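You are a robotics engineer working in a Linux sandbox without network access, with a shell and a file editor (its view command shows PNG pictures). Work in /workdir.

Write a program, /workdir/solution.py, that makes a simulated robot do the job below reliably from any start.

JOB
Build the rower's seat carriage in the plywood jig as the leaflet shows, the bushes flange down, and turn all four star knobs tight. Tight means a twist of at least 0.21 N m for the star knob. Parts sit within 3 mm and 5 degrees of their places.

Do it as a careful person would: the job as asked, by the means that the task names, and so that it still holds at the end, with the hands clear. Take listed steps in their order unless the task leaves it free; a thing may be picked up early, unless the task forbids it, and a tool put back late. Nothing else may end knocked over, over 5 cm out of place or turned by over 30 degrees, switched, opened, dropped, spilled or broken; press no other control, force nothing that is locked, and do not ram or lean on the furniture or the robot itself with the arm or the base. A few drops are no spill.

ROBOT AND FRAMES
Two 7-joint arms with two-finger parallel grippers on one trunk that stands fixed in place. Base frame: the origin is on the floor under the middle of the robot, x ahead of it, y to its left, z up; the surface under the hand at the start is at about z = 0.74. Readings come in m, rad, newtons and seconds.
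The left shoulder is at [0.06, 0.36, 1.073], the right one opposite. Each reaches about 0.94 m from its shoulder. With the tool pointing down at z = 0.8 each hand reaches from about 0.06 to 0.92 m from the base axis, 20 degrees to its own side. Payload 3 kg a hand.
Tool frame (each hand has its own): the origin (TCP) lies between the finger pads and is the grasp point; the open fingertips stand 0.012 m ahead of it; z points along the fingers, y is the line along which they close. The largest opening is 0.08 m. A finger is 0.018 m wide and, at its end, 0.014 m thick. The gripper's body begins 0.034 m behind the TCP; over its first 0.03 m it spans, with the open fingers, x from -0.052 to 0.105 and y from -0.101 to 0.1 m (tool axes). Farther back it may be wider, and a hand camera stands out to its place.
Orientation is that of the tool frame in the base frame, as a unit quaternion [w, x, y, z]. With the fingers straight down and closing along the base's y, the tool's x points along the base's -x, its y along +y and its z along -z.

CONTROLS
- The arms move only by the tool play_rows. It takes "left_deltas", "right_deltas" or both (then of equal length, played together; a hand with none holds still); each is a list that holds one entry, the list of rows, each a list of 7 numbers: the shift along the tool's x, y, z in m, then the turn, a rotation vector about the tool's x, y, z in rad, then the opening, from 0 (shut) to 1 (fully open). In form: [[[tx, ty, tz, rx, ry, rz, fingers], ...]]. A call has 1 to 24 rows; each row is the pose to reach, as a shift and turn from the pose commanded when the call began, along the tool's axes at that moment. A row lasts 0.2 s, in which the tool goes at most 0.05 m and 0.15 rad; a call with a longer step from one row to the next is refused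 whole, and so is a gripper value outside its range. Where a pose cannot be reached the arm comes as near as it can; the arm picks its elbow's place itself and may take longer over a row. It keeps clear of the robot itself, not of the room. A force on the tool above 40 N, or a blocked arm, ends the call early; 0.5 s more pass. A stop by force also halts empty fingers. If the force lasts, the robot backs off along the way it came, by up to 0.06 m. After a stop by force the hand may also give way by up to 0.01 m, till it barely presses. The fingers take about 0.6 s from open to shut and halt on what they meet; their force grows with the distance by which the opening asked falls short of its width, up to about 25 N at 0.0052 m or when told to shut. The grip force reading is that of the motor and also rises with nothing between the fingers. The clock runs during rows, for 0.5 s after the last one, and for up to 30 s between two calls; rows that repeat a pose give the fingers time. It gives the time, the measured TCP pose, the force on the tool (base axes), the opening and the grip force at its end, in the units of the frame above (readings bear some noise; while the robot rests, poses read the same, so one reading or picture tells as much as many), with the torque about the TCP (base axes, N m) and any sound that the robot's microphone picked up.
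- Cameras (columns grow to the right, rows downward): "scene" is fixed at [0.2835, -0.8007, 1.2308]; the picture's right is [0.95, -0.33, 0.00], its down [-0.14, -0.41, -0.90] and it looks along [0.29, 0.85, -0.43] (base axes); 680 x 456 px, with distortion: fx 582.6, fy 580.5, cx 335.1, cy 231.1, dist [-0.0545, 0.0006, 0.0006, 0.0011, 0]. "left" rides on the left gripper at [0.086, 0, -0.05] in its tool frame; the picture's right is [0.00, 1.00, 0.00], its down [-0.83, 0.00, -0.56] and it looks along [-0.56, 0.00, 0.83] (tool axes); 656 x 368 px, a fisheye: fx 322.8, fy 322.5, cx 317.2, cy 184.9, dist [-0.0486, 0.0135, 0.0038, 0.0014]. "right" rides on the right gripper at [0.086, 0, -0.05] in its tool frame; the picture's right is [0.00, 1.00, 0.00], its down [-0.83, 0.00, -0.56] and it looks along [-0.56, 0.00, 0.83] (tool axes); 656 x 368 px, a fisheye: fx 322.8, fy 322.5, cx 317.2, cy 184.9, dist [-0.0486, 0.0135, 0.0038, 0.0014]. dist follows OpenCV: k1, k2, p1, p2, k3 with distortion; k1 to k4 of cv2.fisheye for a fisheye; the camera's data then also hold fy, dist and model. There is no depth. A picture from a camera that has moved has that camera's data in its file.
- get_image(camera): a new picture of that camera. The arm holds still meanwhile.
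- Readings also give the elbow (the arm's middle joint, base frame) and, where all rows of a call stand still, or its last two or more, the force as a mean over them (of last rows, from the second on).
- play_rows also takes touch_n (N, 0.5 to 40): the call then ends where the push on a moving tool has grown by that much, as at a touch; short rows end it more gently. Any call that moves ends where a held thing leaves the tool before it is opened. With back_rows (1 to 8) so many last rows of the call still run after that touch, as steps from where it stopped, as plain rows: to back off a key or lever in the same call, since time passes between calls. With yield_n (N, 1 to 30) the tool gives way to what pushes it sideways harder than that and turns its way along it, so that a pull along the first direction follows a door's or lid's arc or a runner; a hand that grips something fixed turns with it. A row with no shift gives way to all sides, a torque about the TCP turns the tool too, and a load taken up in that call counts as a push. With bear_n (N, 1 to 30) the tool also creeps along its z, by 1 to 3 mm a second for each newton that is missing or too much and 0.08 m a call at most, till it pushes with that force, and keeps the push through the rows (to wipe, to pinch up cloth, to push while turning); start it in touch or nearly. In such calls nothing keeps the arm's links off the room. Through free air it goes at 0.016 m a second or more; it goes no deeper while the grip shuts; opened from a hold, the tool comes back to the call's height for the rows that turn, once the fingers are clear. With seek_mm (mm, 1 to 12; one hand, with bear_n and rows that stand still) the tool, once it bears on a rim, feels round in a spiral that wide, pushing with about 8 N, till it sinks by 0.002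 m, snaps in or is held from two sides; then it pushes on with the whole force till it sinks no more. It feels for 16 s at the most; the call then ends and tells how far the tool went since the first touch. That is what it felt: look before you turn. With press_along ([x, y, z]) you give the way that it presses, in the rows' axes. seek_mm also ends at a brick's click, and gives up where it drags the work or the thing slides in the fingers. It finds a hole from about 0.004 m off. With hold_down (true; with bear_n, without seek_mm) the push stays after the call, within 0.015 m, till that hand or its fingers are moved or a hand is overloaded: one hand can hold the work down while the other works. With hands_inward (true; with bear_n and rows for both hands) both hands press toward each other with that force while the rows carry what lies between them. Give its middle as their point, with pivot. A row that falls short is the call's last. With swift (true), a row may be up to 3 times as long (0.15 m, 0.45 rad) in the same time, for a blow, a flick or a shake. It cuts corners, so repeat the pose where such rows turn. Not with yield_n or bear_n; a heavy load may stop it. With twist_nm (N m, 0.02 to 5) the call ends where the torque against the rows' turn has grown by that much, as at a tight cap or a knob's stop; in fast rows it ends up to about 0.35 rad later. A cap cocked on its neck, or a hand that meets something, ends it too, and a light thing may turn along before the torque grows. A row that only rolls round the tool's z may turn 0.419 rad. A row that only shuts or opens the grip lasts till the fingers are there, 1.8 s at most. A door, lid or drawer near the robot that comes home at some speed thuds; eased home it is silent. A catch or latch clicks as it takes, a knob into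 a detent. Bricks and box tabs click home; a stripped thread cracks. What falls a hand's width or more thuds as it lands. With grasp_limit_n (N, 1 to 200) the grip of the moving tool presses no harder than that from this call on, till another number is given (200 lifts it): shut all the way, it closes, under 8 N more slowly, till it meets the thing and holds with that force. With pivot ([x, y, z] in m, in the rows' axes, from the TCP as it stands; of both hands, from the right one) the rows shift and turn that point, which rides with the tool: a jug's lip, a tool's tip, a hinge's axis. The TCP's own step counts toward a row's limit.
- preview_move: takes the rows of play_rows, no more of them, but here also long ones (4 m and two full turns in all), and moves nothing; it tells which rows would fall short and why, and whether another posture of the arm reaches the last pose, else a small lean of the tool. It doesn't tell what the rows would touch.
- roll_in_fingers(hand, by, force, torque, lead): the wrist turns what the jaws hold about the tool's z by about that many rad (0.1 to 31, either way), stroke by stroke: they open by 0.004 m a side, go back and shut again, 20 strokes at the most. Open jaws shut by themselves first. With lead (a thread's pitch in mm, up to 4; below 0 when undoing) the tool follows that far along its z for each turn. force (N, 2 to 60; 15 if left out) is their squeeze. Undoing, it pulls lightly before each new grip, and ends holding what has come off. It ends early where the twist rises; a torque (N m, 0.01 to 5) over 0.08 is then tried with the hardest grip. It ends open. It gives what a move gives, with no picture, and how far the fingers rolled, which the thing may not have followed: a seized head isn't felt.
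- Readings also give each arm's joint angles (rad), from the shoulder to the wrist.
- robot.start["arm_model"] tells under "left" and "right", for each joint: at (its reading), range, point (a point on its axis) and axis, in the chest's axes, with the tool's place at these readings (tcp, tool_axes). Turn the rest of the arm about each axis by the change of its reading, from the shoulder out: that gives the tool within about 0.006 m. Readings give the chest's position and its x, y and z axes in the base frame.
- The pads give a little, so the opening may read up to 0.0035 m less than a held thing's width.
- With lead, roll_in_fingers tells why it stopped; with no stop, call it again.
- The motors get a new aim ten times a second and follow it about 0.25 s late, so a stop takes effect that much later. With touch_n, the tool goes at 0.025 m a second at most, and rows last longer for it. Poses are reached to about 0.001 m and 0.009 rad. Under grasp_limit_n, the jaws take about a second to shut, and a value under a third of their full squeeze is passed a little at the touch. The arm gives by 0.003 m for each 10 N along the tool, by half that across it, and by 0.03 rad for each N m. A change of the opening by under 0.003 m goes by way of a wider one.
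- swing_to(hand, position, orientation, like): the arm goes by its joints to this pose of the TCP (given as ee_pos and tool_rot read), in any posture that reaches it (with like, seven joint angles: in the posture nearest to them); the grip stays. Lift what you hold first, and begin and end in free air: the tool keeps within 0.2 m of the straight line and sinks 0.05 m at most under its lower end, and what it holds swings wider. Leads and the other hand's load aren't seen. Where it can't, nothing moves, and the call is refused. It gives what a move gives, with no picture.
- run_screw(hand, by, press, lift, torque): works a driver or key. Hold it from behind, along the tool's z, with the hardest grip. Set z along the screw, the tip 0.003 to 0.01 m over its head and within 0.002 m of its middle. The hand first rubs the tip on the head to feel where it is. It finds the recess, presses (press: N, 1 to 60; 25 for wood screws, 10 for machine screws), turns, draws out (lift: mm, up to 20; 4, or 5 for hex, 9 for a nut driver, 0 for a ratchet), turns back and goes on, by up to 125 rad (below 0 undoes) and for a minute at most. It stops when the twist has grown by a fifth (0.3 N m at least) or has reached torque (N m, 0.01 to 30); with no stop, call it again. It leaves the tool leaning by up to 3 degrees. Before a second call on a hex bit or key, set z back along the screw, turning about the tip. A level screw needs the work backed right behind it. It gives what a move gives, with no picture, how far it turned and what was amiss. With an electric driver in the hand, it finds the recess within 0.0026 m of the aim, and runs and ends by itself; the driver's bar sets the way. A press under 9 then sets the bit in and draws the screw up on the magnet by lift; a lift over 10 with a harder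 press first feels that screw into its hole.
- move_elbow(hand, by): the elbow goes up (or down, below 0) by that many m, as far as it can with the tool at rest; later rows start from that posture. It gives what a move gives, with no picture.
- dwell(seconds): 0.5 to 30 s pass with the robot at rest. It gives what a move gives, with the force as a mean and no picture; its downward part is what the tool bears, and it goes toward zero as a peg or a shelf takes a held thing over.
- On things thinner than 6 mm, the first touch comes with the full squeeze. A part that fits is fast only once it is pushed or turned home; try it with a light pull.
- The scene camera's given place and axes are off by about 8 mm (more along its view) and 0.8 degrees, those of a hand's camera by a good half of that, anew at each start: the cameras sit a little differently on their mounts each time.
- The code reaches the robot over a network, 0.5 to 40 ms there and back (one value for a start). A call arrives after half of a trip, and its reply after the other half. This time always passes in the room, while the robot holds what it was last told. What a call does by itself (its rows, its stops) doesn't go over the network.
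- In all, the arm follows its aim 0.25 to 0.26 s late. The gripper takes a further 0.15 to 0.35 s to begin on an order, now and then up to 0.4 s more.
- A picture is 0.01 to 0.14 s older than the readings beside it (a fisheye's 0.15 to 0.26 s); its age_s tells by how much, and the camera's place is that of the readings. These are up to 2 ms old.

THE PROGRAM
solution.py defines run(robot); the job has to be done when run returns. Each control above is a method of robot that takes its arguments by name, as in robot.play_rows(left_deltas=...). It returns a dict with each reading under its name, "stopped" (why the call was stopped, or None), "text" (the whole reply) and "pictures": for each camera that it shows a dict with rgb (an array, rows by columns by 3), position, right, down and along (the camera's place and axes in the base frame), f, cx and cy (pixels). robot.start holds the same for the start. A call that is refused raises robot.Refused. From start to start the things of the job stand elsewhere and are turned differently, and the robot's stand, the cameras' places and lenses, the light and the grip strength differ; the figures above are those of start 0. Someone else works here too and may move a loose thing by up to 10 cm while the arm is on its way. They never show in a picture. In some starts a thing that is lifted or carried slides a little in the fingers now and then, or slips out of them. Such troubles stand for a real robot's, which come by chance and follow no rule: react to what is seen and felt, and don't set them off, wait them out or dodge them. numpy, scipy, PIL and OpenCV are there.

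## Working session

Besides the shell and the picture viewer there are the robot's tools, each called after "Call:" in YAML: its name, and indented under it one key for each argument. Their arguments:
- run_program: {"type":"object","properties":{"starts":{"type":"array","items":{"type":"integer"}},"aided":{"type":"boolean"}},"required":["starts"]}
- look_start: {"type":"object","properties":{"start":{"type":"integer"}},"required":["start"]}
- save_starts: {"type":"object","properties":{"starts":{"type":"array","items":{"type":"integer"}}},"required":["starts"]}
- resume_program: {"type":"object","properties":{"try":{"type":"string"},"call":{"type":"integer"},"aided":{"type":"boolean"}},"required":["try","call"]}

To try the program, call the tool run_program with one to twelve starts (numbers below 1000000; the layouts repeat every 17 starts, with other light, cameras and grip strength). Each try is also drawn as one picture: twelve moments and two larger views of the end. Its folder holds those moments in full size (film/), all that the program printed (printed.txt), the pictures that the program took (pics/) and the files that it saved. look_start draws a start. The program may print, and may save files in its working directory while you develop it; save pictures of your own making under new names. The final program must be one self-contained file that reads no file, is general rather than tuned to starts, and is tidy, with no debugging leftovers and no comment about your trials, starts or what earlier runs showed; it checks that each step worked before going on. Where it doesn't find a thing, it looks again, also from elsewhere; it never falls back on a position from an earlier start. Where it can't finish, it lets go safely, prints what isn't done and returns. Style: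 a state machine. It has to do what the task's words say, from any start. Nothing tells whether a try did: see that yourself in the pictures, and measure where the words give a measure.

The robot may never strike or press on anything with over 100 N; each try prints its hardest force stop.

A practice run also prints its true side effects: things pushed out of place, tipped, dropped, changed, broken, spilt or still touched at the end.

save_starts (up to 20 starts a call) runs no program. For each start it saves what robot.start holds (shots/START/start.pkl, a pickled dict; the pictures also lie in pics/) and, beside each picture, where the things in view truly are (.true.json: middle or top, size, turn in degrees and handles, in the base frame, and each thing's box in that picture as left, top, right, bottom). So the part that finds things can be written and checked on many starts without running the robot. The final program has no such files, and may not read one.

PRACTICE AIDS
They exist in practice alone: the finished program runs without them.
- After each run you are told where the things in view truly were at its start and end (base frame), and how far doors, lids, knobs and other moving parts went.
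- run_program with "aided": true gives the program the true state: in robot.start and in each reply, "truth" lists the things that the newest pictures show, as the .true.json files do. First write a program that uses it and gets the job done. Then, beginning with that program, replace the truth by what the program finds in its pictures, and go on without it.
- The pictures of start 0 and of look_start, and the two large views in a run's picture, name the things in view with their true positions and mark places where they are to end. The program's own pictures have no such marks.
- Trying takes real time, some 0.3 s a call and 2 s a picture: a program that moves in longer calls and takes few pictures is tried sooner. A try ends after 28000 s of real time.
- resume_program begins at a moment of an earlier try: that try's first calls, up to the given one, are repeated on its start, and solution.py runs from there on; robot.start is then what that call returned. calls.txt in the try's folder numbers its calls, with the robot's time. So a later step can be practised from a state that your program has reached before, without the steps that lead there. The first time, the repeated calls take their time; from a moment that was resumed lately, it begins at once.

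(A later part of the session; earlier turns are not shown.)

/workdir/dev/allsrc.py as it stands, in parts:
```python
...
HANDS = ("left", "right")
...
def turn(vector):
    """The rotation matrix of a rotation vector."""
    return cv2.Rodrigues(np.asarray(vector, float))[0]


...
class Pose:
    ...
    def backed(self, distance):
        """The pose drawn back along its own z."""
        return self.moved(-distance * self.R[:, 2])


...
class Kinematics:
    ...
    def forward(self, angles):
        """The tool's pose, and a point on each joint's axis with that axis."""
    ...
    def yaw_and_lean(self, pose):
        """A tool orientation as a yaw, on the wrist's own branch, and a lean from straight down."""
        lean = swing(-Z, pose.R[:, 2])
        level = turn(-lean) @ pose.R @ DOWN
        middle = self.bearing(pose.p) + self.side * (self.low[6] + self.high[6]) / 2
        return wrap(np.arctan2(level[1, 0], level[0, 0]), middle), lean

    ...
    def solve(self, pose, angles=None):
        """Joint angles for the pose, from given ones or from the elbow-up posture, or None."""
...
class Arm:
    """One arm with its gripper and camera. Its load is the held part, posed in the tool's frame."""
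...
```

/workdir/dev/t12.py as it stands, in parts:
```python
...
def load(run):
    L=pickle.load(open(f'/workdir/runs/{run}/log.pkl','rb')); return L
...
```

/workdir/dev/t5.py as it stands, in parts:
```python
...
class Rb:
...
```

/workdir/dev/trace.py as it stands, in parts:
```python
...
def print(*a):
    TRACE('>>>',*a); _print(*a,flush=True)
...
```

Call:
run_program:
  starts: [46,47,48,49,50,51,52,53,54,56,57,58]
  aided: true

```text
start 46: the program ran to its end; ended at 1974 s after 1137 calls; force stops 0; side effects: none; picture: runs/016_start46/film.png
truly, at the start (base frame, m): flanged bush middle [0.72, 0.22, 0.766], turned -170.0 degrees; large roller middle [0.389, -0.084, 0.764], turned 166.0 degrees; flanged bush middle [0.573, 0.411, 0.766], turned -34.0 degrees; large roller middle [0.696, -0.077, 0.764], turned -141.0 degrees; flanged bush middle [0.836, 0.515, 0.766], turned -15.0 degrees; small roller middle [0.458, -0.276, 0.764], turned 26.0 degrees; flanged bush middle [0.722, 0.11, 0.766], turned -30.0 degrees; small roller middle [0.587, -0.38, 0.764], turned -85.0 degrees; seat block middle [0.497, 0.407, 0.766], turned 117.0 degrees; cover plate middle [0.755, -0.255, 0.761], turned 56.0 degrees; star knob middle [0.779, 0.455, 0.751], turned 7.0 degrees; star knob middle [0.685, 0.562, 0.751], turned 98.0 degrees; star knob middle [0.727, 0.163, 0.751], turned 111.0 degrees; star knob middle [0.734, -0.011, 0.751], turned 8.0 degrees; axle plate middle [0.607, 0.1, 0.789], turned -90.0 degrees; peg board middle [0.67, 0.395, 0.752], turned -90.0 degrees
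truly, at the end (base frame, m): large roller middle [0.634, 0.026, 0.788], turned -170.0 degrees; large roller middle [0.635, 0.176, 0.788], turned 76.0 degrees; small roller middle [0.568, 0.053, 0.788], turned 54.0 degrees; small roller middle [0.569, 0.149, 0.788], turned -46.0 degrees; seat block middle [0.651, 0.101, 0.788], turned 90.0 degrees; cover plate middle [0.606, 0.1, 0.825], turned -90.0 degrees; star knob middle [0.569, 0.149, 0.829], turned -84.0 degrees; star knob middle [0.635, 0.176, 0.829], turned 155.0 degrees; star knob middle [0.634, 0.026, 0.829], turned 40.0 degrees; peg board middle [0.67, 0.395, 0.752], turned -90.0 degrees
In carry: the large roller left the fingers.
In carry: the cover plate left the fingers.
In carry: the star knob left the fingers.
No star knob can be picked as things stand.
No star knob can be picked as things stand.
No star knob can be picked as things stand.
No star knob can be picked as things stand.
Not done: star knob.
end 2035 1974.0 troubles 3

start 47: the program ran to its end; ended at 1949 s after 986 calls; force stops 0; side effects: none; picture: runs/016_start47/film.png
truly, at the start (base frame, m): flanged bush middle [0.742, 0.167, 0.766], turned -144.0 degrees; large roller middle [0.745, 0.037, 0.764], turned -128.0 degrees; flanged bush middle [0.591, 0.344, 0.766], turned -15.0 degrees; large roller middle [0.451, -0.365, 0.764], turned 174.0 degrees; flanged bush middle [0.456, 0.231, 0.766], turned -13.0 degrees; small roller middle [0.407, -0.218, 0.764], turned 34.0 degrees; flanged bush middle [0.75, 0.228, 0.766], turned -97.0 degrees; small roller middle [0.523, -0.31, 0.764], turned 172.0 degrees; seat block middle [0.549, 0.324, 0.766], turned -88.0 degrees; cover plate middle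 [0.784, -0.26, 0.759], turned -9.0 degrees; star knob middle [0.793, 0.433, 0.751], turned 4.0 degrees; star knob middle [0.444, 0.366, 0.751], turned 52.0 degrees; star knob middle [0.695, 0.399, 0.76], turned -155.0 degrees; star knob middle [0.432, 0.097, 0.751], turned -141.0 degrees; plate rest middle [0.788, -0.189, 0.746], turned -99.0 degrees; peg board middle [0.684, 0.399, 0.752], turned -90.0 degrees
truly, at the end (base frame, m): large roller middle [0.634, 0.024, 0.788], turned -110.0 degrees; small roller middle [0.568, 0.052, 0.788], turned 66.0 degrees; small roller middle [0.57, 0.148, 0.788], turned -162.0 degrees; cover plate middle [0.607, 0.1, 0.825], turned -90.0 degrees; star knob middle [0.569, 0.052, 0.829], turned 86.0 degrees; star knob middle [0.634, 0.025, 0.829], turned 156.0 degrees; star knob middle [0.569, 0.148, 0.829], turned 132.0 degrees; star knob middle [0.635, 0.175, 0.829], turned -29.0 degrees; peg board middle [0.684, 0.399, 0.752], turned -90.0 degrees
In carry: the bush left the fingers.
In carry: the large roller left the fingers.
In carry: the seat block left the fingers.
The star knob is no longer where it was.
The seat carriage is built.
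end 2096 1949.2 troubles 3

start 48: the program ran to its end; ended at 2109 s after 1041 calls; force stops 0; side effects: none; picture: runs/016_start48/film.png
truly, at the start (base frame, m): flanged bush middle [0.439, 0.226, 0.766], turned -78.0 degrees; large roller middle [0.481, -0.186, 0.764], turned 17.0 degrees; flanged bush middle [0.826, 0.225, 0.766], turned -100.0 degrees; large roller middle [0.422, -0.46, 0.764], turned 173.0 degrees; flanged bush middle [0.397, 0.054, 0.766], turned -167.0 degrees; small roller middle [0.739, -0.144, 0.764], turned 166.0 degrees; flanged bush middle [0.659, 0.223, 0.775], turned -171.0 degrees; small roller middle [0.707, -0.264, 0.764], turned -104.0 degrees; seat block middle [0.427, -0.077, 0.766], turned 87.0 degrees; cover plate middle [0.816, -0.45, 0.761], turned 169.0 degrees; star knob middle [0.513, 0.199, 0.751], turned -88.0 degrees; star knob middle [0.439, 0.0, 0.751], turned -179.0 degrees; star knob middle [0.702, 0.365, 0.751], turned -100.0 degrees; star knob middle [0.735, -0.037, 0.751], turned -125.0 degrees; peg board middle [0.664, 0.178, 0.752], turned -93.0 degrees; plate rest middle [0.739, -0.405, 0.746], turned -77.0 degrees
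truly, at the end (base frame, m): large roller middle [0.634, -0.174, 0.788], turned 60.0 degrees; small roller middle [0.569, -0.148, 0.788], turned -136.0 degrees; small roller middle [0.569, -0.051, 0.788], turned -67.0 degrees; cover plate middle [0.607, -0.1, 0.825], turned -90.0 degrees; star knob middle [0.569, -0.148, 0.829], turned 45.0 degrees; star knob middle [0.635, -0.025, 0.829], turned -83.0 degrees; star knob middle [0.569, -0.052, 0.829], turned -35.0 degrees; star knob middle [0.635, -0.175, 0.829], turned -148.0 degrees
In carry: the seat block left the fingers.
In carry: the cover plate left the fingers.
In carry: the star knob left the fingers.
The seat carriage is built.
end 2044 2108.7 troubles 3

start 49: the program ran to its end; ended at 1978 s after 1020 calls; force stops 0; side effects: none; picture: runs/016_start49/film.png
truly, at the start (base frame, m): flanged bush middle [0.485, 0.329, 0.766], turned 144.0 degrees; large roller middle [0.456, -0.217, 0.764], turned 158.0 degrees; flanged bush middle [0.738, 0.474, 0.766], turned 96.0 degrees; large roller middle [0.477, -0.365, 0.764], turned 17.0 degrees; flanged bush middle [0.664, 0.31, 0.775], turned -20.0 degrees; small roller middle [0.763, -0.357, 0.764], turned 6.0 degrees; flanged bush middle [0.645, 0.193, 0.775], turned -133.0 degrees; small roller middle [0.439, -0.031, 0.764], turned -11.0 degrees; seat block middle [0.491, 0.063, 0.766], turned -64.0 degrees; cover plate middle [0.657, -0.277, 0.763], turned -96.0 degrees; star knob middle [0.913, 0.266, 0.751], turned -130.0 degrees; star knob middle [0.654, 0.239, 0.76], turned -4.0 degrees; star knob middle [0.78, 0.291, 0.751], turned -72.0 degrees; star knob middle [0.474, 0.383, 0.751], turned -8.0 degrees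; peg board middle [0.67, 0.285, 0.752], turned -91.0 degrees; axle plate middle [0.607, 0.0, 0.789], turned -90.0 degrees
truly, at the end (base frame, m): large roller middle [0.635, -0.076, 0.788], turned -172.0 degrees; large roller middle [0.635, 0.075, 0.788], turned 40.0 degrees; small roller middle [0.569, -0.048, 0.788], turned 34.0 degrees; small roller middle [0.569, 0.047, 0.788], turned 83.0 degrees; seat block middle [0.651, 0.0, 0.788], turned -90.0 degrees; cover plate middle [0.607, 0.0, 0.825], turned -90.0 degrees; star knob middle [0.569, -0.048, 0.829], turned 37.0 degrees; star knob middle [0.634, 0.075, 0.829], turned 92.0 degrees; star knob middle [0.569, 0.048, 0.829], turned 10.0 degrees; star knob middle [0.635, -0.075, 0.829], turned 51.0 degrees; plate rest middle [0.658, -0.277, 0.746], turned -96.0 degrees; peg board middle [0.67, 0.285, 0.752], turned -91.0 degrees
In carry: the small roller left the fingers.
In carry: the seat block left the fingers.
In carry: the star knob left the fingers.
The seat carriage is built.
end 1867 1978.4 troubles 3

start 50: the program ran to its end; ended at 2324 s after 1257 calls; force stops 0; side effects: none; picture: runs/016_start50/film.png
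truly, at the start (base frame, m): flanged bush middle [0.886, 0.205, 0.766], turned -15.0 degrees; large roller middle [0.803, 0.03, 0.764], turned -166.0 degrees; flanged bush middle [0.665, 0.413, 0.748], turned -2.0 degrees; large roller middle [0.644, -0.363, 0.764], turned 27.0 degrees; flanged bush middle [0.682, 0.424, 0.766], turned -119.0 degrees; small roller middle [0.578, -0.227, 0.764], turned 10.0 degrees; flanged bush middle [0.567, 0.358, 0.766], turned -128.0 degrees; small roller middle [0.567, -0.344, 0.764], turned -31.0 degrees; seat block middle [0.472, 0.12, 0.766], turned -87.0 degrees; cover plate middle [0.796, -0.132, 0.757], turned -90.0 degrees; star knob middle [0.575, 0.22, 0.751], turned 20.0 degrees; star knob middle [0.548, 0.149, 0.751], turned -124.0 degrees; star knob middle [0.826, 0.266, 0.751], turned 54.0 degrees; star knob middle [0.461, -0.075, 0.751], turned -13.0 degrees; peg board middle [0.72, 0.245, 0.752], turned -90.0 degrees; axle plate middle [0.657, -0.05, 0.789], turned -90.0 degrees
truly, at the end (base frame, m): large roller middle [0.684, -0.125, 0.788], turned 49.0 degrees; small roller middle [0.619, -0.099, 0.788], turned 38.0 degrees; small roller middle [0.619, -0.002, 0.788], turned 2.0 degrees; cover plate middle [0.656, -0.05, 0.825], turned -90.0 degrees; star knob middle [0.619, -0.098, 0.829], turned -92.0 degrees; star knob middle [0.685, 0.025, 0.829], turned -24.0 degrees; star knob middle [0.619, -0.002, 0.829], turned 144.0 degrees; star knob middle [0.685, -0.125, 0.829], turned 150.0 degrees
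In approach: the left arm has no clear way to [0.664 0.45  0.814].
In approach: the left arm has no clear way to [0.36 0.36 1.05].
In carry: the bush left the fingers.
In carry: the seat block left the fingers.
The star knob is no longer where it was.
In carry: the star knob left the fingers.
The star knob is no longer where it was.
In mount: the knob doesn't sit on its stud.
The seat carriage is built.
end 2315 2323.7 troubles 6

start 51: the program ran to its end; ended at 2021 s after 1090 calls; force stops 0; side effects: none; picture: runs/016_start51/film.png
truly, at the start (base frame, m): flanged bush middle [0.817, 0.136, 0.766], turned -84.0 degrees; large roller middle [0.721, -0.138, 0.764], turned -103.0 degrees; flanged bush middle [0.823, 0.236, 0.766], turned -45.0 degrees; large roller middle [0.697, -0.37, 0.764], turned -116.0 degrees; flanged bush middle [0.622, 0.321, 0.766], turned -81.0 degrees; small roller middle [0.507, -0.319, 0.764], turned 84.0 degrees; flanged bush middle [0.454, 0.038, 0.766], turned -142.0 degrees; small roller middle [0.625, -0.282, 0.764], turned 167.0 degrees; seat block middle [0.457, 0.194, 0.766], turned 17.0 degrees; cover plate middle [0.542, -0.161, 0.751], turned -8.0 degrees; star knob middle [0.672, 0.222, 0.76], turned 9.0 degrees; star knob middle [0.887, 0.383, 0.751], turned -174.0 degrees; star knob middle [0.672, 0.539, 0.751], turned 143.0 degrees; star knob middle [0.506, 0.336, 0.751], turned -163.0 degrees; peg board middle [0.72, 0.345, 0.752], turned -90.0 degrees; axle plate middle [0.657, 0.05, 0.789], turned -90.0 degrees
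truly, at the end (base frame, m): flanged bush middle [0.62, 0.098, 0.788], turned -120.0 degrees; large roller middle [0.685, -0.025, 0.788], turned -51.0 degrees; large roller middle [0.686, 0.125, 0.788], turned -94.0 degrees; small roller middle [0.62, 0.099, 0.788], turned 111.0 degrees; small roller middle [0.62, 0.003, 0.788], turned -170.0 degrees; seat block middle [0.701, 0.049, 0.788], turned -90.0 degrees; cover plate middle [0.657, 0.05, 0.825], turned -90.0 degrees; star knob middle [0.685, 0.125, 0.829], turned -147.0 degrees; star knob middle [0.619, 0.002, 0.829], turned -23.0 degrees; star knob middle [0.685, -0.025, 0.829], turned -167.0 degrees; star knob middle [0.619, 0.098, 0.829], turned -52.0 degrees
In carry: the bush left the fingers.
The large roller is no longer where it was.
In carry: the large roller left the fingers.
In carry: the seat block left the fingers.
In carry: the cover plate left the fingers.
In carry: the star knob left the fingers.
The seat carriage is built.
end 1868 2021.3 troubles 5

start 52: the program ran to its end; ended at 2161 s after 1118 calls; force stops 0; side effects: none; picture: runs/016_start52/film.png
truly, at the start (base frame, m): flanged bush middle [0.653, 0.473, 0.775], turned -17.0 degrees; large roller middle [0.459, -0.21, 0.764], turned -127.0 degrees; flanged bush middle [0.706, 0.231, 0.766], turned 95.0 degrees; large roller middle [0.777, 0.044, 0.764], turned -3.0 degrees; flanged bush middle [0.734, 0.17, 0.766], turned 94.0 degrees; small roller middle [0.388, 0.044, 0.764], turned -177.0 degrees; flanged bush middle [0.536, 0.601, 0.766], turned -65.0 degrees; small roller middle [0.415, -0.017, 0.764], turned -21.0 degrees; seat block middle [0.489, 0.306, 0.766], turned 89.0 degrees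; cover plate middle [0.703, -0.219, 0.763], turned -62.0 degrees; star knob middle [0.612, 0.348, 0.76], turned -71.0 degrees; star knob middle [0.481, 0.407, 0.751], turned -32.0 degrees; star knob middle [0.562, 0.522, 0.751], turned 105.0 degrees; star knob middle [0.776, 0.269, 0.751], turned 17.0 degrees; axle plate middle [0.607, 0.1, 0.789], turned -90.0 degrees; peg board middle [0.67, 0.395, 0.752], turned -90.0 degrees
truly, at the end (base frame, m): large roller middle [0.634, 0.025, 0.788], turned -96.0 degrees; small roller middle [0.568, 0.148, 0.788], turned 149.0 degrees; small roller middle [0.568, 0.052, 0.788], turned -78.0 degrees; cover plate middle [0.606, 0.1, 0.825], turned -90.0 degrees; star knob middle [0.569, 0.148, 0.829], turned -4.0 degrees; star knob middle [0.635, 0.025, 0.829], turned 17.0 degrees; star knob middle [0.569, 0.052, 0.829], turned 110.0 degrees; star knob middle [0.635, 0.175, 0.829], turned 90.0 degrees; peg board middle [0.67, 0.395, 0.752], turned -90.0 degrees
In carry: the bush left the fingers.
In carry: the small roller left the fingers.
In carry: the seat block left the fingers.
In carry: the cover plate left the fingers.
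The seat carriage is built.
end 2255 2161.0 troubles 4

start 53: the program ran to its end; ended at 1347 s after 285 calls; force stops 0; side effects: none; picture: runs/016_start53/film.png
truly, at the start (base frame, m): flanged bush middle [0.717, 0.266, 0.775], turned -42.0 degrees; large roller middle [0.72, -0.461, 0.764], turned 87.0 degrees; flanged bush middle [0.777, 0.082, 0.766], turned -139.0 degrees; large roller middle [0.502, -0.122, 0.764], turned 12.0 degrees; flanged bush middle [0.816, 0.416, 0.766], turned 151.0 degrees; small roller middle [0.589, -0.236, 0.764], turned 75.0 degrees; flanged bush middle [0.719, 0.473, 0.766], turned 8.0 degrees; small roller middle [0.505, -0.218, 0.764], turned -140.0 degrees; seat block middle [0.583, 0.268, 0.766], turned -75.0 degrees; cover plate middle [0.888, -0.34, 0.76], turned 80.0 degrees; star knob middle [0.701, 0.182, 0.76], turned -12.0 degrees; star knob middle [0.791, -0.008, 0.751], turned -128.0 degrees; star knob middle [0.807, 0.24, 0.751], turned -134.0 degrees; star knob middle [0.805, 0.173, 0.751], turned 10.0 degrees; axle plate middle [0.657, 0.0, 0.789], turned -90.0 degrees; peg board middle [0.695, 0.284, 0.752], turned -94.0 degrees
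truly, at the end (base frame, m): flanged bush middle [0.717, 0.266, 0.775], turned -42.0 degrees; large roller middle [0.72, -0.461, 0.764], turned 87.0 degrees; flanged bush middle [0.777, 0.082, 0.766], turned -139.0 degrees; large roller middle [0.502, -0.122, 0.764], turned 12.0 degrees; flanged bush middle [0.816, 0.416, 0.766], turned 151.0 degrees; small roller middle [0.589, -0.236, 0.764], turned 75.0 degrees; flanged bush middle [0.719, 0.473, 0.766], turned 8.0 degrees; small roller middle [0.505, -0.218, 0.764], turned -140.0 degrees; seat block middle [0.583, 0.268, 0.766], turned -75.0 degrees; cover plate middle [0.888, -0.34, 0.76], turned 80.0 degrees; star knob middle [0.701, 0.182, 0.76], turned -12.0 degrees; star knob middle [0.462, 0.039, 0.751], turned 52.0 degrees; star knob middle [0.807, 0.24, 0.751], turned -134.0 degrees; star knob middle [0.805, 0.173, 0.751], turned 10.0 degrees; leaflet middle [0.968, 0.095, 0.873], turned -89.0 degrees; axle plate middle [0.657, 0.0, 0.789], turned -90.0 degrees
In approach: the left arm has no clear way to [0.6  0.33 0.98].
In survey: the left arm has no clear way to [0.6  0.33 0.98].
In survey: the left arm has no clear way to [0.6  0.33 0.98].
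In survey: the left arm has no clear way to [0.6  0.33 0.98].
In survey: the left arm has no clear way to [0.6  0.33 0.98].
In survey: the left arm has no clear way to [0.6  0.33 0.98].
In survey: the left arm has no clear way to [0.6  0.33 0.98].
In survey: the left arm has no clear way to [0.6  0.33 0.98].
In survey: the left arm has no clear way to [0.6  0.33 0.98].
In survey: the left arm has no clear way to [0.6  0.33 0.98].
In survey: the left arm has no clear way to [0.6  0.33 0.98].
In survey: the left arm has no clear way to [0.6  0.33 0.98].
In survey: the left arm has no clear way to [0.6  0.33 0.98].
In survey: the left arm has no clear way to [0.6  0.33 0.98].
In survey: the left arm has no clear way to [0.6  0.33 0.98].
In survey: the left arm has no clear way to [0.6  0.33 0.98].
In survey: the left arm has no clear way to [0.6  0.33 0.98].
In survey: the left arm has no clear way to [0.6  0.33 0.98].
In survey: the left arm has no clear way to [0.6  0.33 0.98].
In survey: the left arm has no clear way to [0.6  0.33 0.98].
In survey: the left arm has no clear way to [0.6  0.33 0.98].
In survey: the left arm has no clear way to [0.6  0.33 0.98].
In survey: the left arm has no clear way to [0.6  0.33 0.98].
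In survey: the left arm has no clear way to [0.6  0.33 0.98].
In survey: the left arm has no clear way to [0.6  0.33 0.98].
In survey: the left arm has no clear way to [0.6  0.33 0.98].
In survey: the left arm has no clear way to [0.6  0.33 0.98].
In survey: the left arm has no clear way to [0.6  0.33 0.98].
In survey: the left arm has no clear way to [0.6  0.33 0.98].
In survey: the left arm has no clear way to [0.6  0.33 0.98].
In leave: the left arm has no clear way to [0.6  0.33 0.98].
Not done: bush, bush, bush, bush, large roller, large roller, small roller, small roller, seat block, cover plate, star knob, star knob, star knob, star knob.
end 3029 1346.9 troubles 31

start 54: the program ran to its end; ended at 1920 s after 977 calls; force stops 0; side effects: none; picture: runs/016_start54/film.png
truly, at the start (base frame, m): flanged bush middle [0.542, 0.221, 0.766], turned -99.0 degrees; large roller middle [0.764, -0.155, 0.764], turned 83.0 degrees; flanged bush middle [0.783, 0.561, 0.766], turned 88.0 degrees; large roller middle [0.482, -0.115, 0.764], turned 13.0 degrees; flanged bush middle [0.454, 0.273, 0.766], turned 119.0 degrees; small roller middle [0.625, -0.435, 0.764], turned 80.0 degrees; flanged bush middle [0.83, 0.079, 0.766], turned 63.0 degrees; small roller middle [0.644, -0.21, 0.764], turned -179.0 degrees; seat block middle [0.798, -0.045, 0.766], turned 45.0 degrees; cover plate middle [0.864, -0.308, 0.76], turned -84.0 degrees; star knob middle [0.85, 0.361, 0.751], turned -109.0 degrees; star knob middle [0.714, 0.443, 0.76], turned 111.0 degrees; star knob middle [0.664, 0.52, 0.751], turned -81.0 degrees; star knob middle [0.554, 0.349, 0.751], turned -67.0 degrees; peg board middle [0.72, 0.345, 0.752], turned -90.0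 degrees; axle plate middle [0.657, 0.05, 0.789], turned -90.0 degrees
truly, at the end (base frame, m): large roller middle [0.684, -0.025, 0.788], turned 58.0 degrees; small roller middle [0.619, 0.099, 0.788], turned 113.0 degrees; small roller middle [0.618, 0.003, 0.788], turned -145.0 degrees; cover plate middle [0.657, 0.05, 0.825], turned -90.0 degrees; star knob middle [0.619, 0.098, 0.829], turned 9.0 degrees; star knob middle [0.685, -0.025, 0.829], turned -173.0 degrees; star knob middle [0.619, 0.002, 0.829], turned -24.0 degrees; star knob middle [0.685, 0.125, 0.829], turned 31.0 degrees
In carry: the bush left the fingers.
In carry: the seat block left the fingers.
In carry: the star knob left the fingers.
The seat carriage is built.
end 1740 1920.2 troubles 3

start 56: the program ran to its end; ended at 2264 s after 1180 calls; force stops 0; side effects: none; picture: runs/016_start56/film.png
truly, at the start (base frame, m): flanged bush middle [0.783, 0.214, 0.766], turned -120.0 degrees; large roller middle [0.496, -0.084, 0.764], turned 128.0 degrees; flanged bush middle [0.711, 0.235, 0.748], turned 11.0 degrees; large roller middle [0.415, 0.104, 0.764], turned 48.0 degrees; flanged bush middle [0.698, 0.567, 0.766], turned 118.0 degrees; small roller middle [0.737, 0.02, 0.764], turned -116.0 degrees; flanged bush middle [0.744, 0.146, 0.766], turned -98.0 degrees; small roller middle [0.42, -0.085, 0.764], turned 169.0 degrees; seat block middle [0.533, 0.35, 0.766], turned 148.0 degrees; cover plate middle [0.673, -0.278, 0.76], turned -43.0 degrees; star knob middle [0.661, 0.254, 0.754], turned -1.0 degrees; star knob middle [0.787, 0.375, 0.751], turned -164.0 degrees; star knob middle [0.53, 0.441, 0.751], turned -49.0 degrees; star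 knob middle [0.646, 0.33, 0.76], turned -109.0 degrees; peg board middle [0.67, 0.395, 0.752], turned -90.0 degrees; plate rest middle [0.625, -0.219, 0.746], turned -86.0 degrees
truly, at the end (base frame, m): large roller middle [0.634, 0.025, 0.788], turned 153.0 degrees; small roller middle [0.569, 0.148, 0.788], turned -111.0 degrees; small roller middle [0.569, 0.052, 0.788], turned -148.0 degrees; cover plate middle [0.606, 0.099, 0.825], turned -90.0 degrees; star knob middle [0.569, 0.148, 0.829], turned 178.0 degrees; star knob middle [0.634, 0.025, 0.829], turned -110.0 degrees; star knob middle [0.569, 0.052, 0.829], turned 37.0 degrees; star knob middle [0.635, 0.175, 0.829], turned -25.0 degrees; plate rest middle [0.625, -0.219, 0.746], turned -86.0 degrees; peg board middle [0.67, 0.395, 0.752], turned -90.0 degrees
In carry: the bush left the fingers.
In carry: the small roller left the fingers.
In carry: the cover plate left the fingers.
In carry: the star knob left the fingers.
The seat carriage is built.
end 2437 2263.6 troubles 4

start 57: the program ran to its end; ended at 2171 s after 1125 calls; force stops 0; side effects: none; picture: runs/016_start57/film.png
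truly, at the start (base frame, m): flanged bush middle [0.637, 0.262, 0.775], turned 18.0 degrees; large roller middle [0.369, -0.216, 0.764], turned 43.0 degrees; flanged bush middle [0.78, -0.095, 0.766], turned 67.0 degrees; large roller middle [0.44, -0.045, 0.764], turned -109.0 degrees; flanged bush middle [0.477, 0.341, 0.766], turned -93.0 degrees; small roller middle [0.481, -0.388, 0.764], turned -5.0 degrees; flanged bush middle [0.453, 0.019, 0.766], turned 24.0 degrees; small roller middle [0.684, -0.541, 0.764], turned -81.0 degrees; seat block middle [0.526, 0.105, 0.766], turned 90.0 degrees; cover plate middle [0.676, -0.29, 0.76], turned -175.0 degrees; star knob middle [0.728, -0.041, 0.751], turned -179.0 degrees; star knob middle [0.791, 0.282, 0.751], turned -19.0 degrees; star knob middle [0.731, -0.1, 0.751], turned 92.0 degrees; star knob middle [0.779, -0.029, 0.751], turned 78.0 degrees; plate rest middle [0.725, -0.342, 0.746], turned -83.0 degrees; axle plate middle [0.607, -0.1, 0.789], turned -90.0 degrees
truly, at the end (base frame, m): large roller middle [0.635, -0.175, 0.788], turned 81.0 degrees; small roller middle [0.569, -0.149, 0.788], turned 27.0 degrees; small roller middle [0.569, -0.052, 0.788], turned -51.0 degrees; cover plate middle [0.607, -0.1, 0.825], turned -90.0 degrees; star knob middle [0.635, -0.175, 0.829], turned 150.0 degrees; star knob middle [0.569, -0.052, 0.829], turned 97.0 degrees; star knob middle [0.569, -0.148, 0.829], turned 178.0 degrees; star knob middle [0.635, -0.025, 0.829], turned -84.0 degrees
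In carry: the large roller left the fingers.
In approach: the left arm has no clear way to [0.36 0.36 1.05].
In survey: the left arm has no clear way to [0.36 0.36 1.05].
In survey: the left arm has no clear way to [0.36 0.36 1.05].
In carry: the cover plate left the fingers.
In carry: the star knob left the fingers.
The seat carriage is built.
end 2209 2170.9 troubles 6

start 58: the program ran to its end; ended at 2183 s after 1168 calls; force stops 0; side effects: none; picture: runs/016_start58/film.png
truly, at the start (base frame, m): flanged bush middle [0.631, 0.164, 0.766], turned -164.0 degrees; large roller middle [0.567, -0.33, 0.764], turned 169.0 degrees; flanged bush middle [0.649, 0.395, 0.748], turned -104.0 degrees; large roller middle [0.629, -0.432, 0.764], turned 114.0 degrees; flanged bush middle [0.532, 0.152, 0.766], turned -130.0 degrees; small roller middle [0.702, -0.333, 0.764], turned -174.0 degrees; flanged bush middle [0.582, 0.063, 0.766], turned -25.0 degrees; small roller middle [0.582, -0.211, 0.764], turned -32.0 degrees; seat block middle [0.508, 0.05, 0.766], turned -149.0 degrees; cover plate middle [0.841, -0.334, 0.763], turned 90.0 degrees; star knob middle [0.944, 0.35, 0.751], turned 160.0 degrees; star knob middle [0.583, -0.036, 0.751], turned -97.0 degrees; star knob middle [0.589, 0.226, 0.751], turned 13.0 degrees; star knob middle [0.849, 0.019, 0.751], turned 16.0 degrees; peg board middle [0.741, 0.287, 0.752], turned -95.0 degrees; axle plate middle [0.707, -0.05, 0.789], turned -90.0 degrees
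truly, at the end (base frame, m): large roller middle [0.735, -0.125, 0.788], turned -167.0 degrees; large roller middle [0.735, 0.026, 0.788], turned 129.0 degrees; small roller middle [0.669, -0.002, 0.788], turned -114.0 degrees; small roller middle [0.669, -0.098, 0.788], turned -1.0 degrees; cover plate middle [0.706, -0.05, 0.825], turned -90.0 degrees; star knob middle [0.669, -0.002, 0.829], turned 128.0 degrees; star knob middle [0.735, -0.125, 0.829], turned 156.0 degrees; star knob middle [0.735, 0.025, 0.829], turned 96.0 degrees; star knob middle [0.669, -0.098, 0.829], turned 105.0 degrees
In carry: the large roller left the fingers.
In carry: the small roller left the fingers.
In set_down: the right arm stopped on its way: out of reach.
In carry: the seat block left the fingers.
In carry: the star knob left the fingers.
The star knob is no longer where it was.
The seat carriage is built.
end 2131 2183.3 troubles 5
```

```bash
cd /workdir; for s in 53 50 57; do echo == $s; grep -B8 -A4 -m2 "no clear way" runs/016_start$s/trace.txt | cut -c1-260; done; echo; tail -22 runs/016_start46/trace.txt | cut -c1-300
```

```text
== 53
[ 370 v42 c152]   now -0.272 [ 0.3  1.2  0.3  0.9 -0.3  0.9 -3.2] [ 0.792 -0.008  0.791] 210
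[ 377 v42 c155] touched [ 2.103 -0.59  -0.098]
[ 384 v43 c162] off [ 3.1 -2.3  3. ] {}
[ 387 v44 c164] elbow -3.01 [ 0.377  1.225  0.138  0.443 -0.307  1.651 -0.778] [0.778 0.087 0.933] 234
[ 387 v44 c165]   now -3.01 [ 0.377  1.225  0.138  0.443 -0.307  1.651 -0.778] [0.778 0.087 0.933] 235
[ 395 v44 c165] staging left [0.777 0.082 0.84 ]
[ 395 v44 c165] elbow -3.01 [ 0.377  1.225  0.138  0.443 -0.307  1.651 -0.778] [0.778 0.087 0.933] 235
[ 396 v44 c166]   now -3.01 [ 0.377  1.225  0.138  0.443 -0.307  1.651 -0.778] [0.778 0.087 0.933] 239
[ 401 v44 c166] >>> In approach: the left arm has no clear way to [0.6  0.33 0.98].
[ 402 v44 c167] off [ 2.833 -1.553  2.451] {'touch_n': 10}
[ 403 v44 c168] off [ 2.833 -1.553  2.451] {}
[ 589 v44 c168] elbow -3.01 [ 0.377  1.225  0.138  0.443 -0.307  1.651 -0.778] [0.778 0.087 0.933] 242
[ 596 v44 c169]   now -3.01 [ 0.377  1.225  0.138  0.443 -0.307  1.651 -0.778] [0.778 0.087 0.933] 273
[ 604 v44 c169] staging left [0.36 0.36 1.05]
[ 604 v44 c169] elbow -3.01 [ 0.377  1.225  0.138  0.443 -0.307  1.651 -0.778] [0.778 0.087 0.933] 273
[ 605 v44 c170]   now -3.01 [ 0.377  1.225  0.138  0.443 -0.307  1.651 -0.778] [0.778 0.087 0.933] 277
[ 616 v44 c170] >>> In survey: the left arm has no clear way to [0.6  0.33 0.98].
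[ 616 v44 c171] off [ 2.833 -1.553  2.451] {'touch_n': 10}
[ 617 v44 c172] off [ 2.833 -1.553  2.451] {}
[ 832 v44 c172] elbow -3.01 [ 0.377  1.225  0.138  0.443 -0.307  1.651 -0.778] [0.778 0.087 0.933] 282
[ 838 v44 c173]   now -3.01 [ 0.377  1.225  0.138  0.443 -0.307  1.651 -0.778] [0.778 0.087 0.933] 312
== 50
[ 592 v50 c221] set down bush [0.5   0.    0.779] (-0.785 [-0.185 -0.185  0.   ])
[ 597 v50 c223] touched [-0.456  0.956  1.4  ]
[ 608 v53 c234] approach bush [0.499 0.002 0.766] 0.673 0.673 0.673
[ 612 v53 c244] grasp left (0.0288 [-0.  0.  0.]) margin 0.012 False [0.238 0.    0.199] 0.0128
[ 622 v54 c253] load [0.    0.    0.432] 0.495
[ 629 v54 c260] felt [-0.089 -0.534 -0.424]
[ 632 v55 c265] inspect bush [-0.185 -0.303  1.096] 0.724
[ 644 v56 c268] staging left [0.664 0.45  0.814]
[ 651 v56 c269] >>> In approach: the left arm has no clear way to [0.664 0.45  0.814].
[ 695 v74 c326] follow jig [-0.31  -0.116  0.   ] 0.61 [0.703] [0.699]
[ 695 v74 c326] slot bush [-0.1  0.   5.9] 0.215
[ 711 v74 c326] survey 18 (leaflet [ 0.975 -0.067  0.873] 0.737) (cover plate [ 0.796 -0.132  0.757] 0.806) (bush [0.664 0.413 0.749] 0.537) missing []
[ 721 v76 c333] approach bush [0.665 0.413 0.749] 0.572 0.657 0.654
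--
[ 756 v81 c374] load [-0.    -0.     0.149] 0.172
[ 758 v81 c374] set down bush [ 0.412 -0.2    0.789] (-3.14 [-0.   -1.44  0.  ])
[ 765 v81 c377] touched [ 0.508 -0.2   -0.192]
[ 768 v82 c382] elbow -0.41 [ 1.796  0.956 -0.483  1.829 -1.414  1.072 -0.445] [ 0.362 -0.2    0.796] 508
[ 769 v82 c383]   now -0.131 [ 1.513  0.881 -0.162  1.827 -1.611  1.274 -0.435] [ 0.362 -0.2    0.796] 509
[ 787 v82 c383] staging left [0.36 0.36 1.05]
[ 792 v82 c385] elbow -0.0633 [ 0.651  0.108 -0.606  2.21   0.091  0.845 -0.014] [0.599 0.331 0.98 ] 522
[ 792 v82 c386]   now -0.062 [ 0.651  0.106 -0.604  2.211  0.087  0.843 -0.014] [0.599 0.331 0.98 ] 523
[ 805 v82 c386] >>> In approach: the left arm has no clear way to [0.36 0.36 1.05].
[ 810 v83 c391] elbow -0.289 [ 0.775  0.74  -0.428  1.229  0.337  1.325  0.337] [0.695 0.012 0.99 ] 531
[ 810 v83 c392]   now -0.151 [ 0.644  0.709 -0.229  1.234  0.201  1.304  0.401] [0.695 0.012 0.99 ] 532
[ 821 v88 c407] elbow -0.202 [ 0.447  0.696 -0.311  1.248  0.243  1.475  0.127] [0.725 0.189 0.99 ] 545
[ 822 v88 c408]   now -0.202 [ 0.447  0.696 -0.311  1.248  0.243  1.475  0.127] [0.725 0.189 0.991] 546
== 57
[ 919 v90 c473] touched [0.086 0.924 0.79 ]
[ 922 v91 c478] elbow -0.424 [ 1.531  1.127 -0.459  1.365 -0.443  1.7   -0.686] [ 0.401 -0.085  0.799] 694
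[ 923 v91 c479]   now -0.327 [ 1.457  1.103 -0.358  1.356 -0.52   1.73  -0.642] [ 0.401 -0.085  0.799] 695
[ 931 v91 c479] staging left [0.36 0.36 1.05]
[ 931 v91 c479] elbow -0.327 [ 1.457  1.103 -0.358  1.356 -0.52   1.73  -0.642] [ 0.401 -0.085  0.799] 695
[ 933 v91 c480]   now -0.16 [ 1.326  1.073 -0.178  1.344 -0.651  1.787 -0.571] [ 0.401 -0.084  0.798] 700
[ 938 v91 c481] elbow -0.0604 [ 0.641  0.105 -0.593  2.211  0.086  0.841 -0.01 ] [0.599 0.33  0.98 ] 706
[ 939 v91 c482]   now -0.0604 [ 0.642  0.105 -0.593  2.211  0.082  0.841 -0.007] [0.599 0.33  0.98 ] 707
[ 947 v91 c482] >>> In approach: the left arm has no clear way to [0.36 0.36 1.05].
[ 954 v92 c487] elbow -0.278 [ 0.702  0.937 -0.34   0.831  0.384  1.63   0.443] [ 0.677 -0.041  0.993] 715
[ 954 v92 c488]   now -0.278 [ 0.702  0.937 -0.34   0.831  0.384  1.63   0.443] [ 0.677 -0.041  0.993] 716
[ 967 v97 c503] elbow -0.3 [ 0.724  0.606 -0.532  1.463  0.356  1.403  0.133] [0.676 0.141 0.988] 730
[ 967 v97 c504]   now -0.219 [ 0.627  0.579 -0.398  1.464  0.283  1.388  0.176] [0.676 0.141 0.988] 731
[ 969 v98 c507] elbow -0.21 [ 0.476  0.473 -0.461  1.637  0.22   1.332 -0.045] [0.676 0.3   0.99 ] 734
[ 970 v98 c508]   now -0.21 [ 0.476  0.473 -0.461  1.637  0.22   1.332 -0.045] [0.676 0.3   0.99 ] 735
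[ 995 v99 c511] staging left [0.36 0.36 1.05]
[1007 v99 c512] >>> In survey: the left arm has no clear way to [0.36 0.36 1.05].
[1058 v106 c535] staging left [0.36 0.36 1.05]
[1066 v106 c536] >>> In survey: the left arm has no clear way to [0.36 0.36 1.05].
[1084 v111 c553] elbow -0.242 [ 0.621  0.529 -0.48   1.555  0.286  1.367  0.072] [0.676 0.202 0.992] 804
[1085 v111 c554]   now -0.0956 [ 0.396  0.49  -0.199  1.56   0.15   1.344  0.155] [0.676 0.202 0.992] 805

[1971 v200 c1079] slot star knob [0.1 0.  4. ] 0.0294
[1972 v200 c1079] survey 18 (jig [0.607 0.099 0.783] 0.445) (leaflet [0.886 0.177 0.873] 0.76) (star knob [0.646 0.258 0.753] 0.503) missing []
[1980 v200 c1079] >>> No star knob can be picked as things stand.
[1980 v200 c1079] elbow 0.21 [-0.14  -0.628 -0.314  2.817 -0.295  1.182 -0.222] [0.309 0.499 0.992] 1.9e+03
[1982 v200 c1080]   now 0.0609 [-0.356 -0.606 -0.093  2.824 -0.169  1.152 -0.333] [0.309 0.498 0.992] 1.91e+03
[1998 v208 c1105] off [-1.9 -3.1 -3. ] {}
[2001 v209 c1109] off [-1.6 -4.8 -2.2] {}
[2003 v210 c1112] off [-1.9 -5.1 -3.3] {}
[2005 v211 c1115] off [-0.3 -6.1 -5.8] {}
[2007 v212 c1118] off [-3.3 -0.2  4.3] {}
[2009 v213 c1121] off [-3.9  1.7  3.2] {}
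[2013 v215 c1127] off [-3.7  0.9  3. ] {}
[2015 v216 c1130] off [-2.6  0.9  3.5] {}
[2016 v217 c1133] off [-2.   2.7  5.1] {}
[2018 v218 c1135] follow jig [1.129 0.389 0.   ] 1.67 [0.589] [0.641]
[2019 v218 c1135] slot star knob [ 0.  -0.   4.9] 0.0209
[2025 v218 c1135] survey 18 (jig [0.607 0.099 0.783] 0.445) (leaflet [0.886 0.177 0.873] 0.748) (star knob [0.646 0.258 0.753] 0.493) missing []
[2031 v218 c1135] >>> No star knob can be picked as things stand.
[2034 v218 c1136] off [-1.8  2.6  5.3] {'touch_n': 10}
[2035 v218 c1137] off [-3.3  3.8  2.6] {}
[2035 v218 c1137] >>> Not done: star knob.
[2035 v218 c1137] >>> end 2035 1.97e+03 troubles 3
```

```bash
cd /workdir; head -24 runs/016_start53/trace.txt | cut -c1-260; cd dev; python3 - <<'E'
from t12 import *
C=pickle.load(open('../runs/016_start53/calls.pkl','rb'))
for i,c in enumerate(C[135:166],135):
    h='left'
    print(i,c['name'],c['stack'][1:4],np.array(c.get(h+'_ee_pos',[0])),np.array(c.get(h+'_joint angles',[0])).round(2),c.get('stopped'))
E
```

```text
[   0 v0 c0] drops {'seat block': 0, 'bush': 2, 'cover plate': 0}
[   1 v0 c1] off [1.9 0.9 4. ] {}
[  32 v8 c26] elbow 0.253 [ 0.119  0.637  0.433  1.665 -0.321  0.915 -0.927] [0.661 0.042 0.902] 33.9
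[  32 v8 c27]   now 0.165 [ 0.239  0.609  0.29   1.67  -0.211  0.895 -0.99 ] [0.661 0.042 0.901] 35.1
[  45 v11 c36] jig [0.657 0.    0.739] [0. 0. 0.] [0.697] 10
[  45 v11 c36] elbow 0.207 [ 0.197  0.559  0.398  1.841 -0.742  0.593 -2.004] [0.649 0.001 0.908] 44.1
[  45 v11 c37]   now 0.0701 [ 0.428  0.522  0.141  1.862 -0.538  0.525 -2.122] [0.649 0.001 0.908] 46.3
[  57 v14 c49] off [-3.5 -2.6 -0.1] {}
[  69 v18 c60] elbow -0.213 [ 0.169  0.614  0.374  1.684 -0.274  0.89  -0.946] [ 0.658 -0.041  0.902] 76.3
[  69 v18 c61]   now -0.0143 [ 0.468  0.581  0.026  1.691 -0.016  0.866 -1.1  ] [ 0.658 -0.04   0.901] 77.6
[  79 v21 c70] jig [0.657 0.    0.74 ] [ 0.    -0.     0.001] [0.684] 10
[  96 v26 c87] off [ 3.2 -0.4  3.8] {}
[  98 v27 c89] elbow 0.229 [ 0.384  0.663 -0.368  1.307  0.237  1.463  0.003] [ 0.73  -0.27   0.993] 108
[  98 v27 c90]   now 0.229 [ 0.384  0.663 -0.368  1.307  0.237  1.463  0.003] [ 0.73  -0.27   0.993] 110
[ 101 v28 c93] elbow 0.252 [ 0.197  0.661 -0.408  1.328  0.206  1.449 -0.216] [ 0.73  -0.428  0.992] 112
[ 101 v28 c94]   now 0.113 [ 0.042  0.632 -0.188  1.332  0.079  1.436 -0.147] [ 0.729 -0.429  0.992] 113
[ 134 v39 c128] follow jig [-0.487 -0.027  0.   ] 0.495 [0.715] [0.706]
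[ 135 v39 c128] slot bush [ 0.1 -0.1  4.8] 0.11
[ 135 v39 c128] slot bush [0.1 0.1 4.9] 0.16
[ 136 v39 c128] slot bush [-0.2  0.   3.3] 0.181
[ 136 v39 c128] slot bush [-0.2 -0.   3.3] 0.198
[ 338 v39 c128] survey 18 (jig [0.658 0.    0.783] 0.49) (leaflet [0.971 0.093 0.873] 0.805) (cover plate [ 0.889 -0.34   0.759] 0.812) missing ['plate rest']
[ 349 v39 c129] off [ 2.  -3.4  1.7] {}
[ 357 v41 c135] approach star knob [ 0.791 -0.008  0.751] 0.776 0.773 0.779
135 play_rows ['play', 'open_to', 'grasp'] [0.3622 0.3568 1.0515] [-0.03 -0.79  0.04  2.82  0.04  1.11 -0.02] None
136 play_rows ['play', 'move', '_move2'] [0.3621 0.3568 1.0516] [-0.03 -0.79  0.04  2.82  0.04  1.11 -0.02] None
137 dwell ['rest', 'settle', 'grasp'] [0.3622 0.3568 1.0515] [-0.03 -0.79  0.04  2.82  0.04  1.11 -0.02] None
138 play_rows ['play', 'move', '_move2'] [0.3622 0.3568 1.0516] [-0.04 -0.79  0.04  2.82  0.04  1.11 -0.02] None
139 dwell ['rest', 'settle', 'grasp'] [0.3622 0.3569 1.0515] [-0.04 -0.79  0.04  2.82  0.04  1.11 -0.02] None
140 play_rows ['play', 'feel', 'grasp'] [0.3621 0.3569 1.0516] [-0.03 -0.79  0.04  2.82  0.04  1.11 -0.02] None
141 dwell ['rest', 'settle', 'grasp'] [0.3622 0.3569 1.0516] [-0.04 -0.79  0.04  2.82  0.04  1.11 -0.02] None
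142 play_rows ['play', 'move', '_move2'] [0.3622 0.3569 1.0515] [-0.03 -0.79  0.04  2.82  0.04  1.11 -0.02] None
143 dwell ['rest', 'settle', 'grasp'] [0.3622 0.3569 1.0516] [-0.03 -0.79  0.04  2.82  0.04  1.11 -0.02] None
144 play_rows ['play', 'move', '_move2'] [0.3622 0.3569 1.0515] [-0.03 -0.79  0.04  2.82  0.04  1.11 -0.02] None
145 dwell ['rest', 'settle', 'grasp'] [0.3622 0.3569 1.0516] [-0.04 -0.79  0.04  2.82  0.04  1.11 -0.02] None
146 play_rows ['play', 'move', '_move2'] [0.3621 0.3568 1.0516] [-0.03 -0.79  0.04  2.82  0.04  1.11 -0.02] None
147 play_rows ['play', 'shut', 'grasp'] [0.3622 0.3569 1.0516] [-0.03 -0.79  0.04  2.82  0.04  1.11 -0.02] None
148 play_rows ['play', 'feel', 'grasp'] [0.3622 0.3569 1.0515] [-0.03 -0.79  0.04  2.82  0.04  1.11 -0.02] None
149 dwell ['rest', '_look2', 'load_slid'] [0.3622 0.3569 1.0515] [-0.03 -0.79  0.04  2.82  0.04  1.11 -0.02] None
150 get_image ['load_slid', 'set_down', 'attempt'] [0] [0] None
151 move_elbow ['raise_elbow', 'travel', 'set_down'] [0.3622 0.3569 1.0515] [-0.03 -0.79  0.04  2.82  0.04  1.11 -0.02] None
152 play_rows ['play', 'move', '_move2'] [0.3621 0.3569 1.0515] [-0.04 -0.79  0.04  2.82  0.04  1.11 -0.02] None
153 play_rows ['play', 'move', '_move2'] [0.3619 0.357  1.0516] [-0.04 -0.79  0.04  2.82  0.04  1.11 -0.02] None
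154 play_rows ['play', 'feel', 'set_down'] [0.3621 0.357  1.0515] [-0.04 -0.79  0.04  2.82  0.04  1.11 -0.02] stopped in row 13 (right hand): the force on the tool changed by as much as was asked; the commanded pose now lies on the row's line, as far along as the tool got
155 play_rows ['play', 'open_to', 'set_down'] [0.3621 0.357  1.0515] [-0.04 -0.79  0.04  2.82  0.04  1.11 -0.02] None
156 play_rows ['play', 'move', '_move2'] [0.3621 0.3571 1.0514] [-0.04 -0.79  0.04  2.82  0.04  1.11 -0.02] None
157 play_rows ['play', 'open_to', 'set_down'] [0.3621 0.357  1.0515] [-0.04 -0.79  0.04  2.82  0.04  1.11 -0.02] None
158 dwell ['rest', '_look2', 'set_down'] [0.3621 0.357  1.0515] [-0.04 -0.79  0.04  2.82  0.04  1.11 -0.02] None
159 get_image ['set_down', 'attempt', 'run'] [0] [0] None
160 play_rows ['play', 'move', '_move2'] [0.3624 0.357  1.0514] [-0.03 -0.79  0.04  2.82  0.04  1.11 -0.02] None
161 play_rows ['play', 'move', '_move2'] [0.7782 0.0859 0.9338] [ 0.38  1.23  0.14  0.44 -0.31  1.65 -0.78] None
162 dwell ['rest', '_look2', 'view_from'] [0.7779 0.0866 0.9333] [ 0.38  1.23  0.14  0.44 -0.31  1.65 -0.78] None
163 get_image ['view_from', 'approach', 'attempt'] [0] [0] None
164 move_elbow ['raise_elbow', 'travel', 'approach'] [0.7779 0.0866 0.9333] [ 0.38  1.23  0.14  0.44 -0.31  1.65 -0.78] None
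165 move_elbow ['raise_elbow', 'travel', 'travel'] [0.7779 0.0866 0.9333] [ 0.38  1.23  0.14  0.44 -0.31  1.65 -0.78] None
```

```bash
cd /workdir/dev; python3 - <<'E'
from t12 import *
C=pickle.load(open('../runs/016_start53/calls.pkl','rb')); L=load('016_start53')
rb=Rb(); rb.start=pickle.load(open('/workdir/shots/2/start.pkl','rb')); a=Arm(rb,'left'); k=a.kinematics
print(k.low,k.high)
d=L[43]; P=Pose(*d['tool']); print(P.p,k.yaw_and_lean(P),d['q']); print(k.solve(P), np.linalg.norm(P.backed(0.207).p-k.points[0]))
q=np.array(C[160]['left_joint angles']); rows=C[161]['args']['left_deltas'][0]
for r in rows:
    p=a.park@Pose(np.array(r[:3]),turn(r[3:6])); q=k.solve(p,q); pts=k.forward(q)[1]; print(p.p,q.round(2),np.linalg.norm(pts[5]-pts[0]).round(3))
pts=k.forward(d['q'])[1]; print(np.linalg.norm(pts[5]-pts[0]), k.forward(d['q'])[0].p)
for q3 in (0.3,0.44,0.5,0.6,0.7,0.8,0.9): 
    q=d['q'].copy(); q[3]=q3; pts=k.forward(q)[1]; print(q3,np.linalg.norm(pts[5]-pts[0]).round(4))
# how low does the elbow angle get in all the runs
for r in sorted(glob.glob('../runs/01[356]_*/calls.pkl')):
    C=pickle.load(open(r,'rb')); qs=np.array([[c[h+'_joint angles'][3] for h in HANDS] for c in C if 'left_joint angles' in c]); print(r[8:19],qs.min(0).round(2),end='; ')
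E
```

```text
[-2.7823 -1.6479 -2.7823  0.6    -2.7823 -0.496  -3.5677] [2.7823 1.6479 2.7823 2.9569 2.7823 3.0441 1.9969]
[0.7779 0.0866 0.9333] (np.float64(-1.2168272776765834), array([ 0.2332,  0.082 , -0.    ])) [ 0.377  1.225  0.138  0.443 -0.307  1.651 -0.778]
None 0.8042938457058305
[0.3919 0.3391 1.0408] [ 0.   -0.65  0.07  2.76  0.03  1.04 -0.05] 0.302
[0.4239 0.3182 1.0317] [ 0.03 -0.51  0.1   2.68  0.01  0.99 -0.08] 0.328
[0.4558 0.2973 1.0225] [ 0.05 -0.37  0.12  2.59 -0.01  0.95 -0.11] 0.356
[0.4877 0.2764 1.0133] [ 0.07 -0.24  0.14  2.49 -0.04  0.94 -0.15] 0.387
[0.5196 0.2554 1.0042] [ 0.08 -0.11  0.16  2.37 -0.08  0.94 -0.18] 0.42
[0.5516 0.2345 0.995 ] [ 0.09  0.01  0.18  2.25 -0.12  0.95 -0.22] 0.454
[0.5835 0.2136 0.9858] [ 0.11  0.13  0.2   2.12 -0.16  0.98 -0.26] 0.49
[0.6154 0.1927 0.9767] [ 0.13  0.25  0.21  1.98 -0.2   1.02 -0.31] 0.526
[0.6474 0.1718 0.9675] [ 0.15  0.38  0.22  1.82 -0.24  1.08 -0.36] 0.564
[0.6793 0.1509 0.9583] [ 0.17  0.51  0.22  1.63 -0.28  1.15 -0.43] 0.601
[0.7112 0.13   0.9492] [ 0.21  0.66  0.23  1.42 -0.31  1.24 -0.51] 0.64
[0.7431 0.1091 0.94  ] [ 0.25  0.83  0.23  1.15 -0.34  1.35 -0.6 ] 0.678
[0.7751 0.0882 0.9308] [ 0.33  1.12  0.21  0.64 -0.37  1.57 -0.75] 0.717
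0.7194446412049383 [0.7783 0.0874 0.9332]
0.3 0.717
0.44 0.7194
0.5 0.7194
0.6 0.7179
0.7 0.7146
0.8 0.7096
0.9 0.7028
013_start17 [0.84 0.68]; 013_start18 [0.91 1.02]; 013_start19 [0.68 0.8 ]; 013_start20 [0.72 0.69]; 013_start22 [0.66 0.86]; 013_start23 [1.02 0.8 ]; 013_start24 [0.66 0.84]; 013_start25 [0.64 0.57]; 013_start29 [0.84 0.67]; 013_start31 [0.91 0.71]; 013_start32 [0.6  1.26]; 013_start33 [0.66 1.03]; 015_start34 [0.77 0.69]; 015_start35 [0.9  0.86]; 015_start36 [0.53 0.79]; 015_start37 [0.7  0.68]; 015_start38 [0.98 0.68]; 015_start39 [0.67 0.85]; 015_start40 [0.83 1.08]; 015_start41 [0.56 0.75]; 015_start42 [0.64 0.65]; 015_start43 [0.97 1.09]; 015_start44 [0.95 0.74]; 015_start45 [0.95 0.97]; 016_start46 [0.82 0.87]; 016_start47 [0.81 1.03]; 016_start48 [0.69 0.72]; 016_start49 [0.63 1.31]; 016_start50 [0.59 1.05]; 016_start51 [0.85 0.69]; 016_start52 [0.89 0.88]; 016_start53 [0.44 0.8 ]; 016_start54 [0.67 0.73]; 016_start56 [0.64 0.81]; 016_start57 [0.83 1.08]; 016_start58 [0.5  0.78]; 
```

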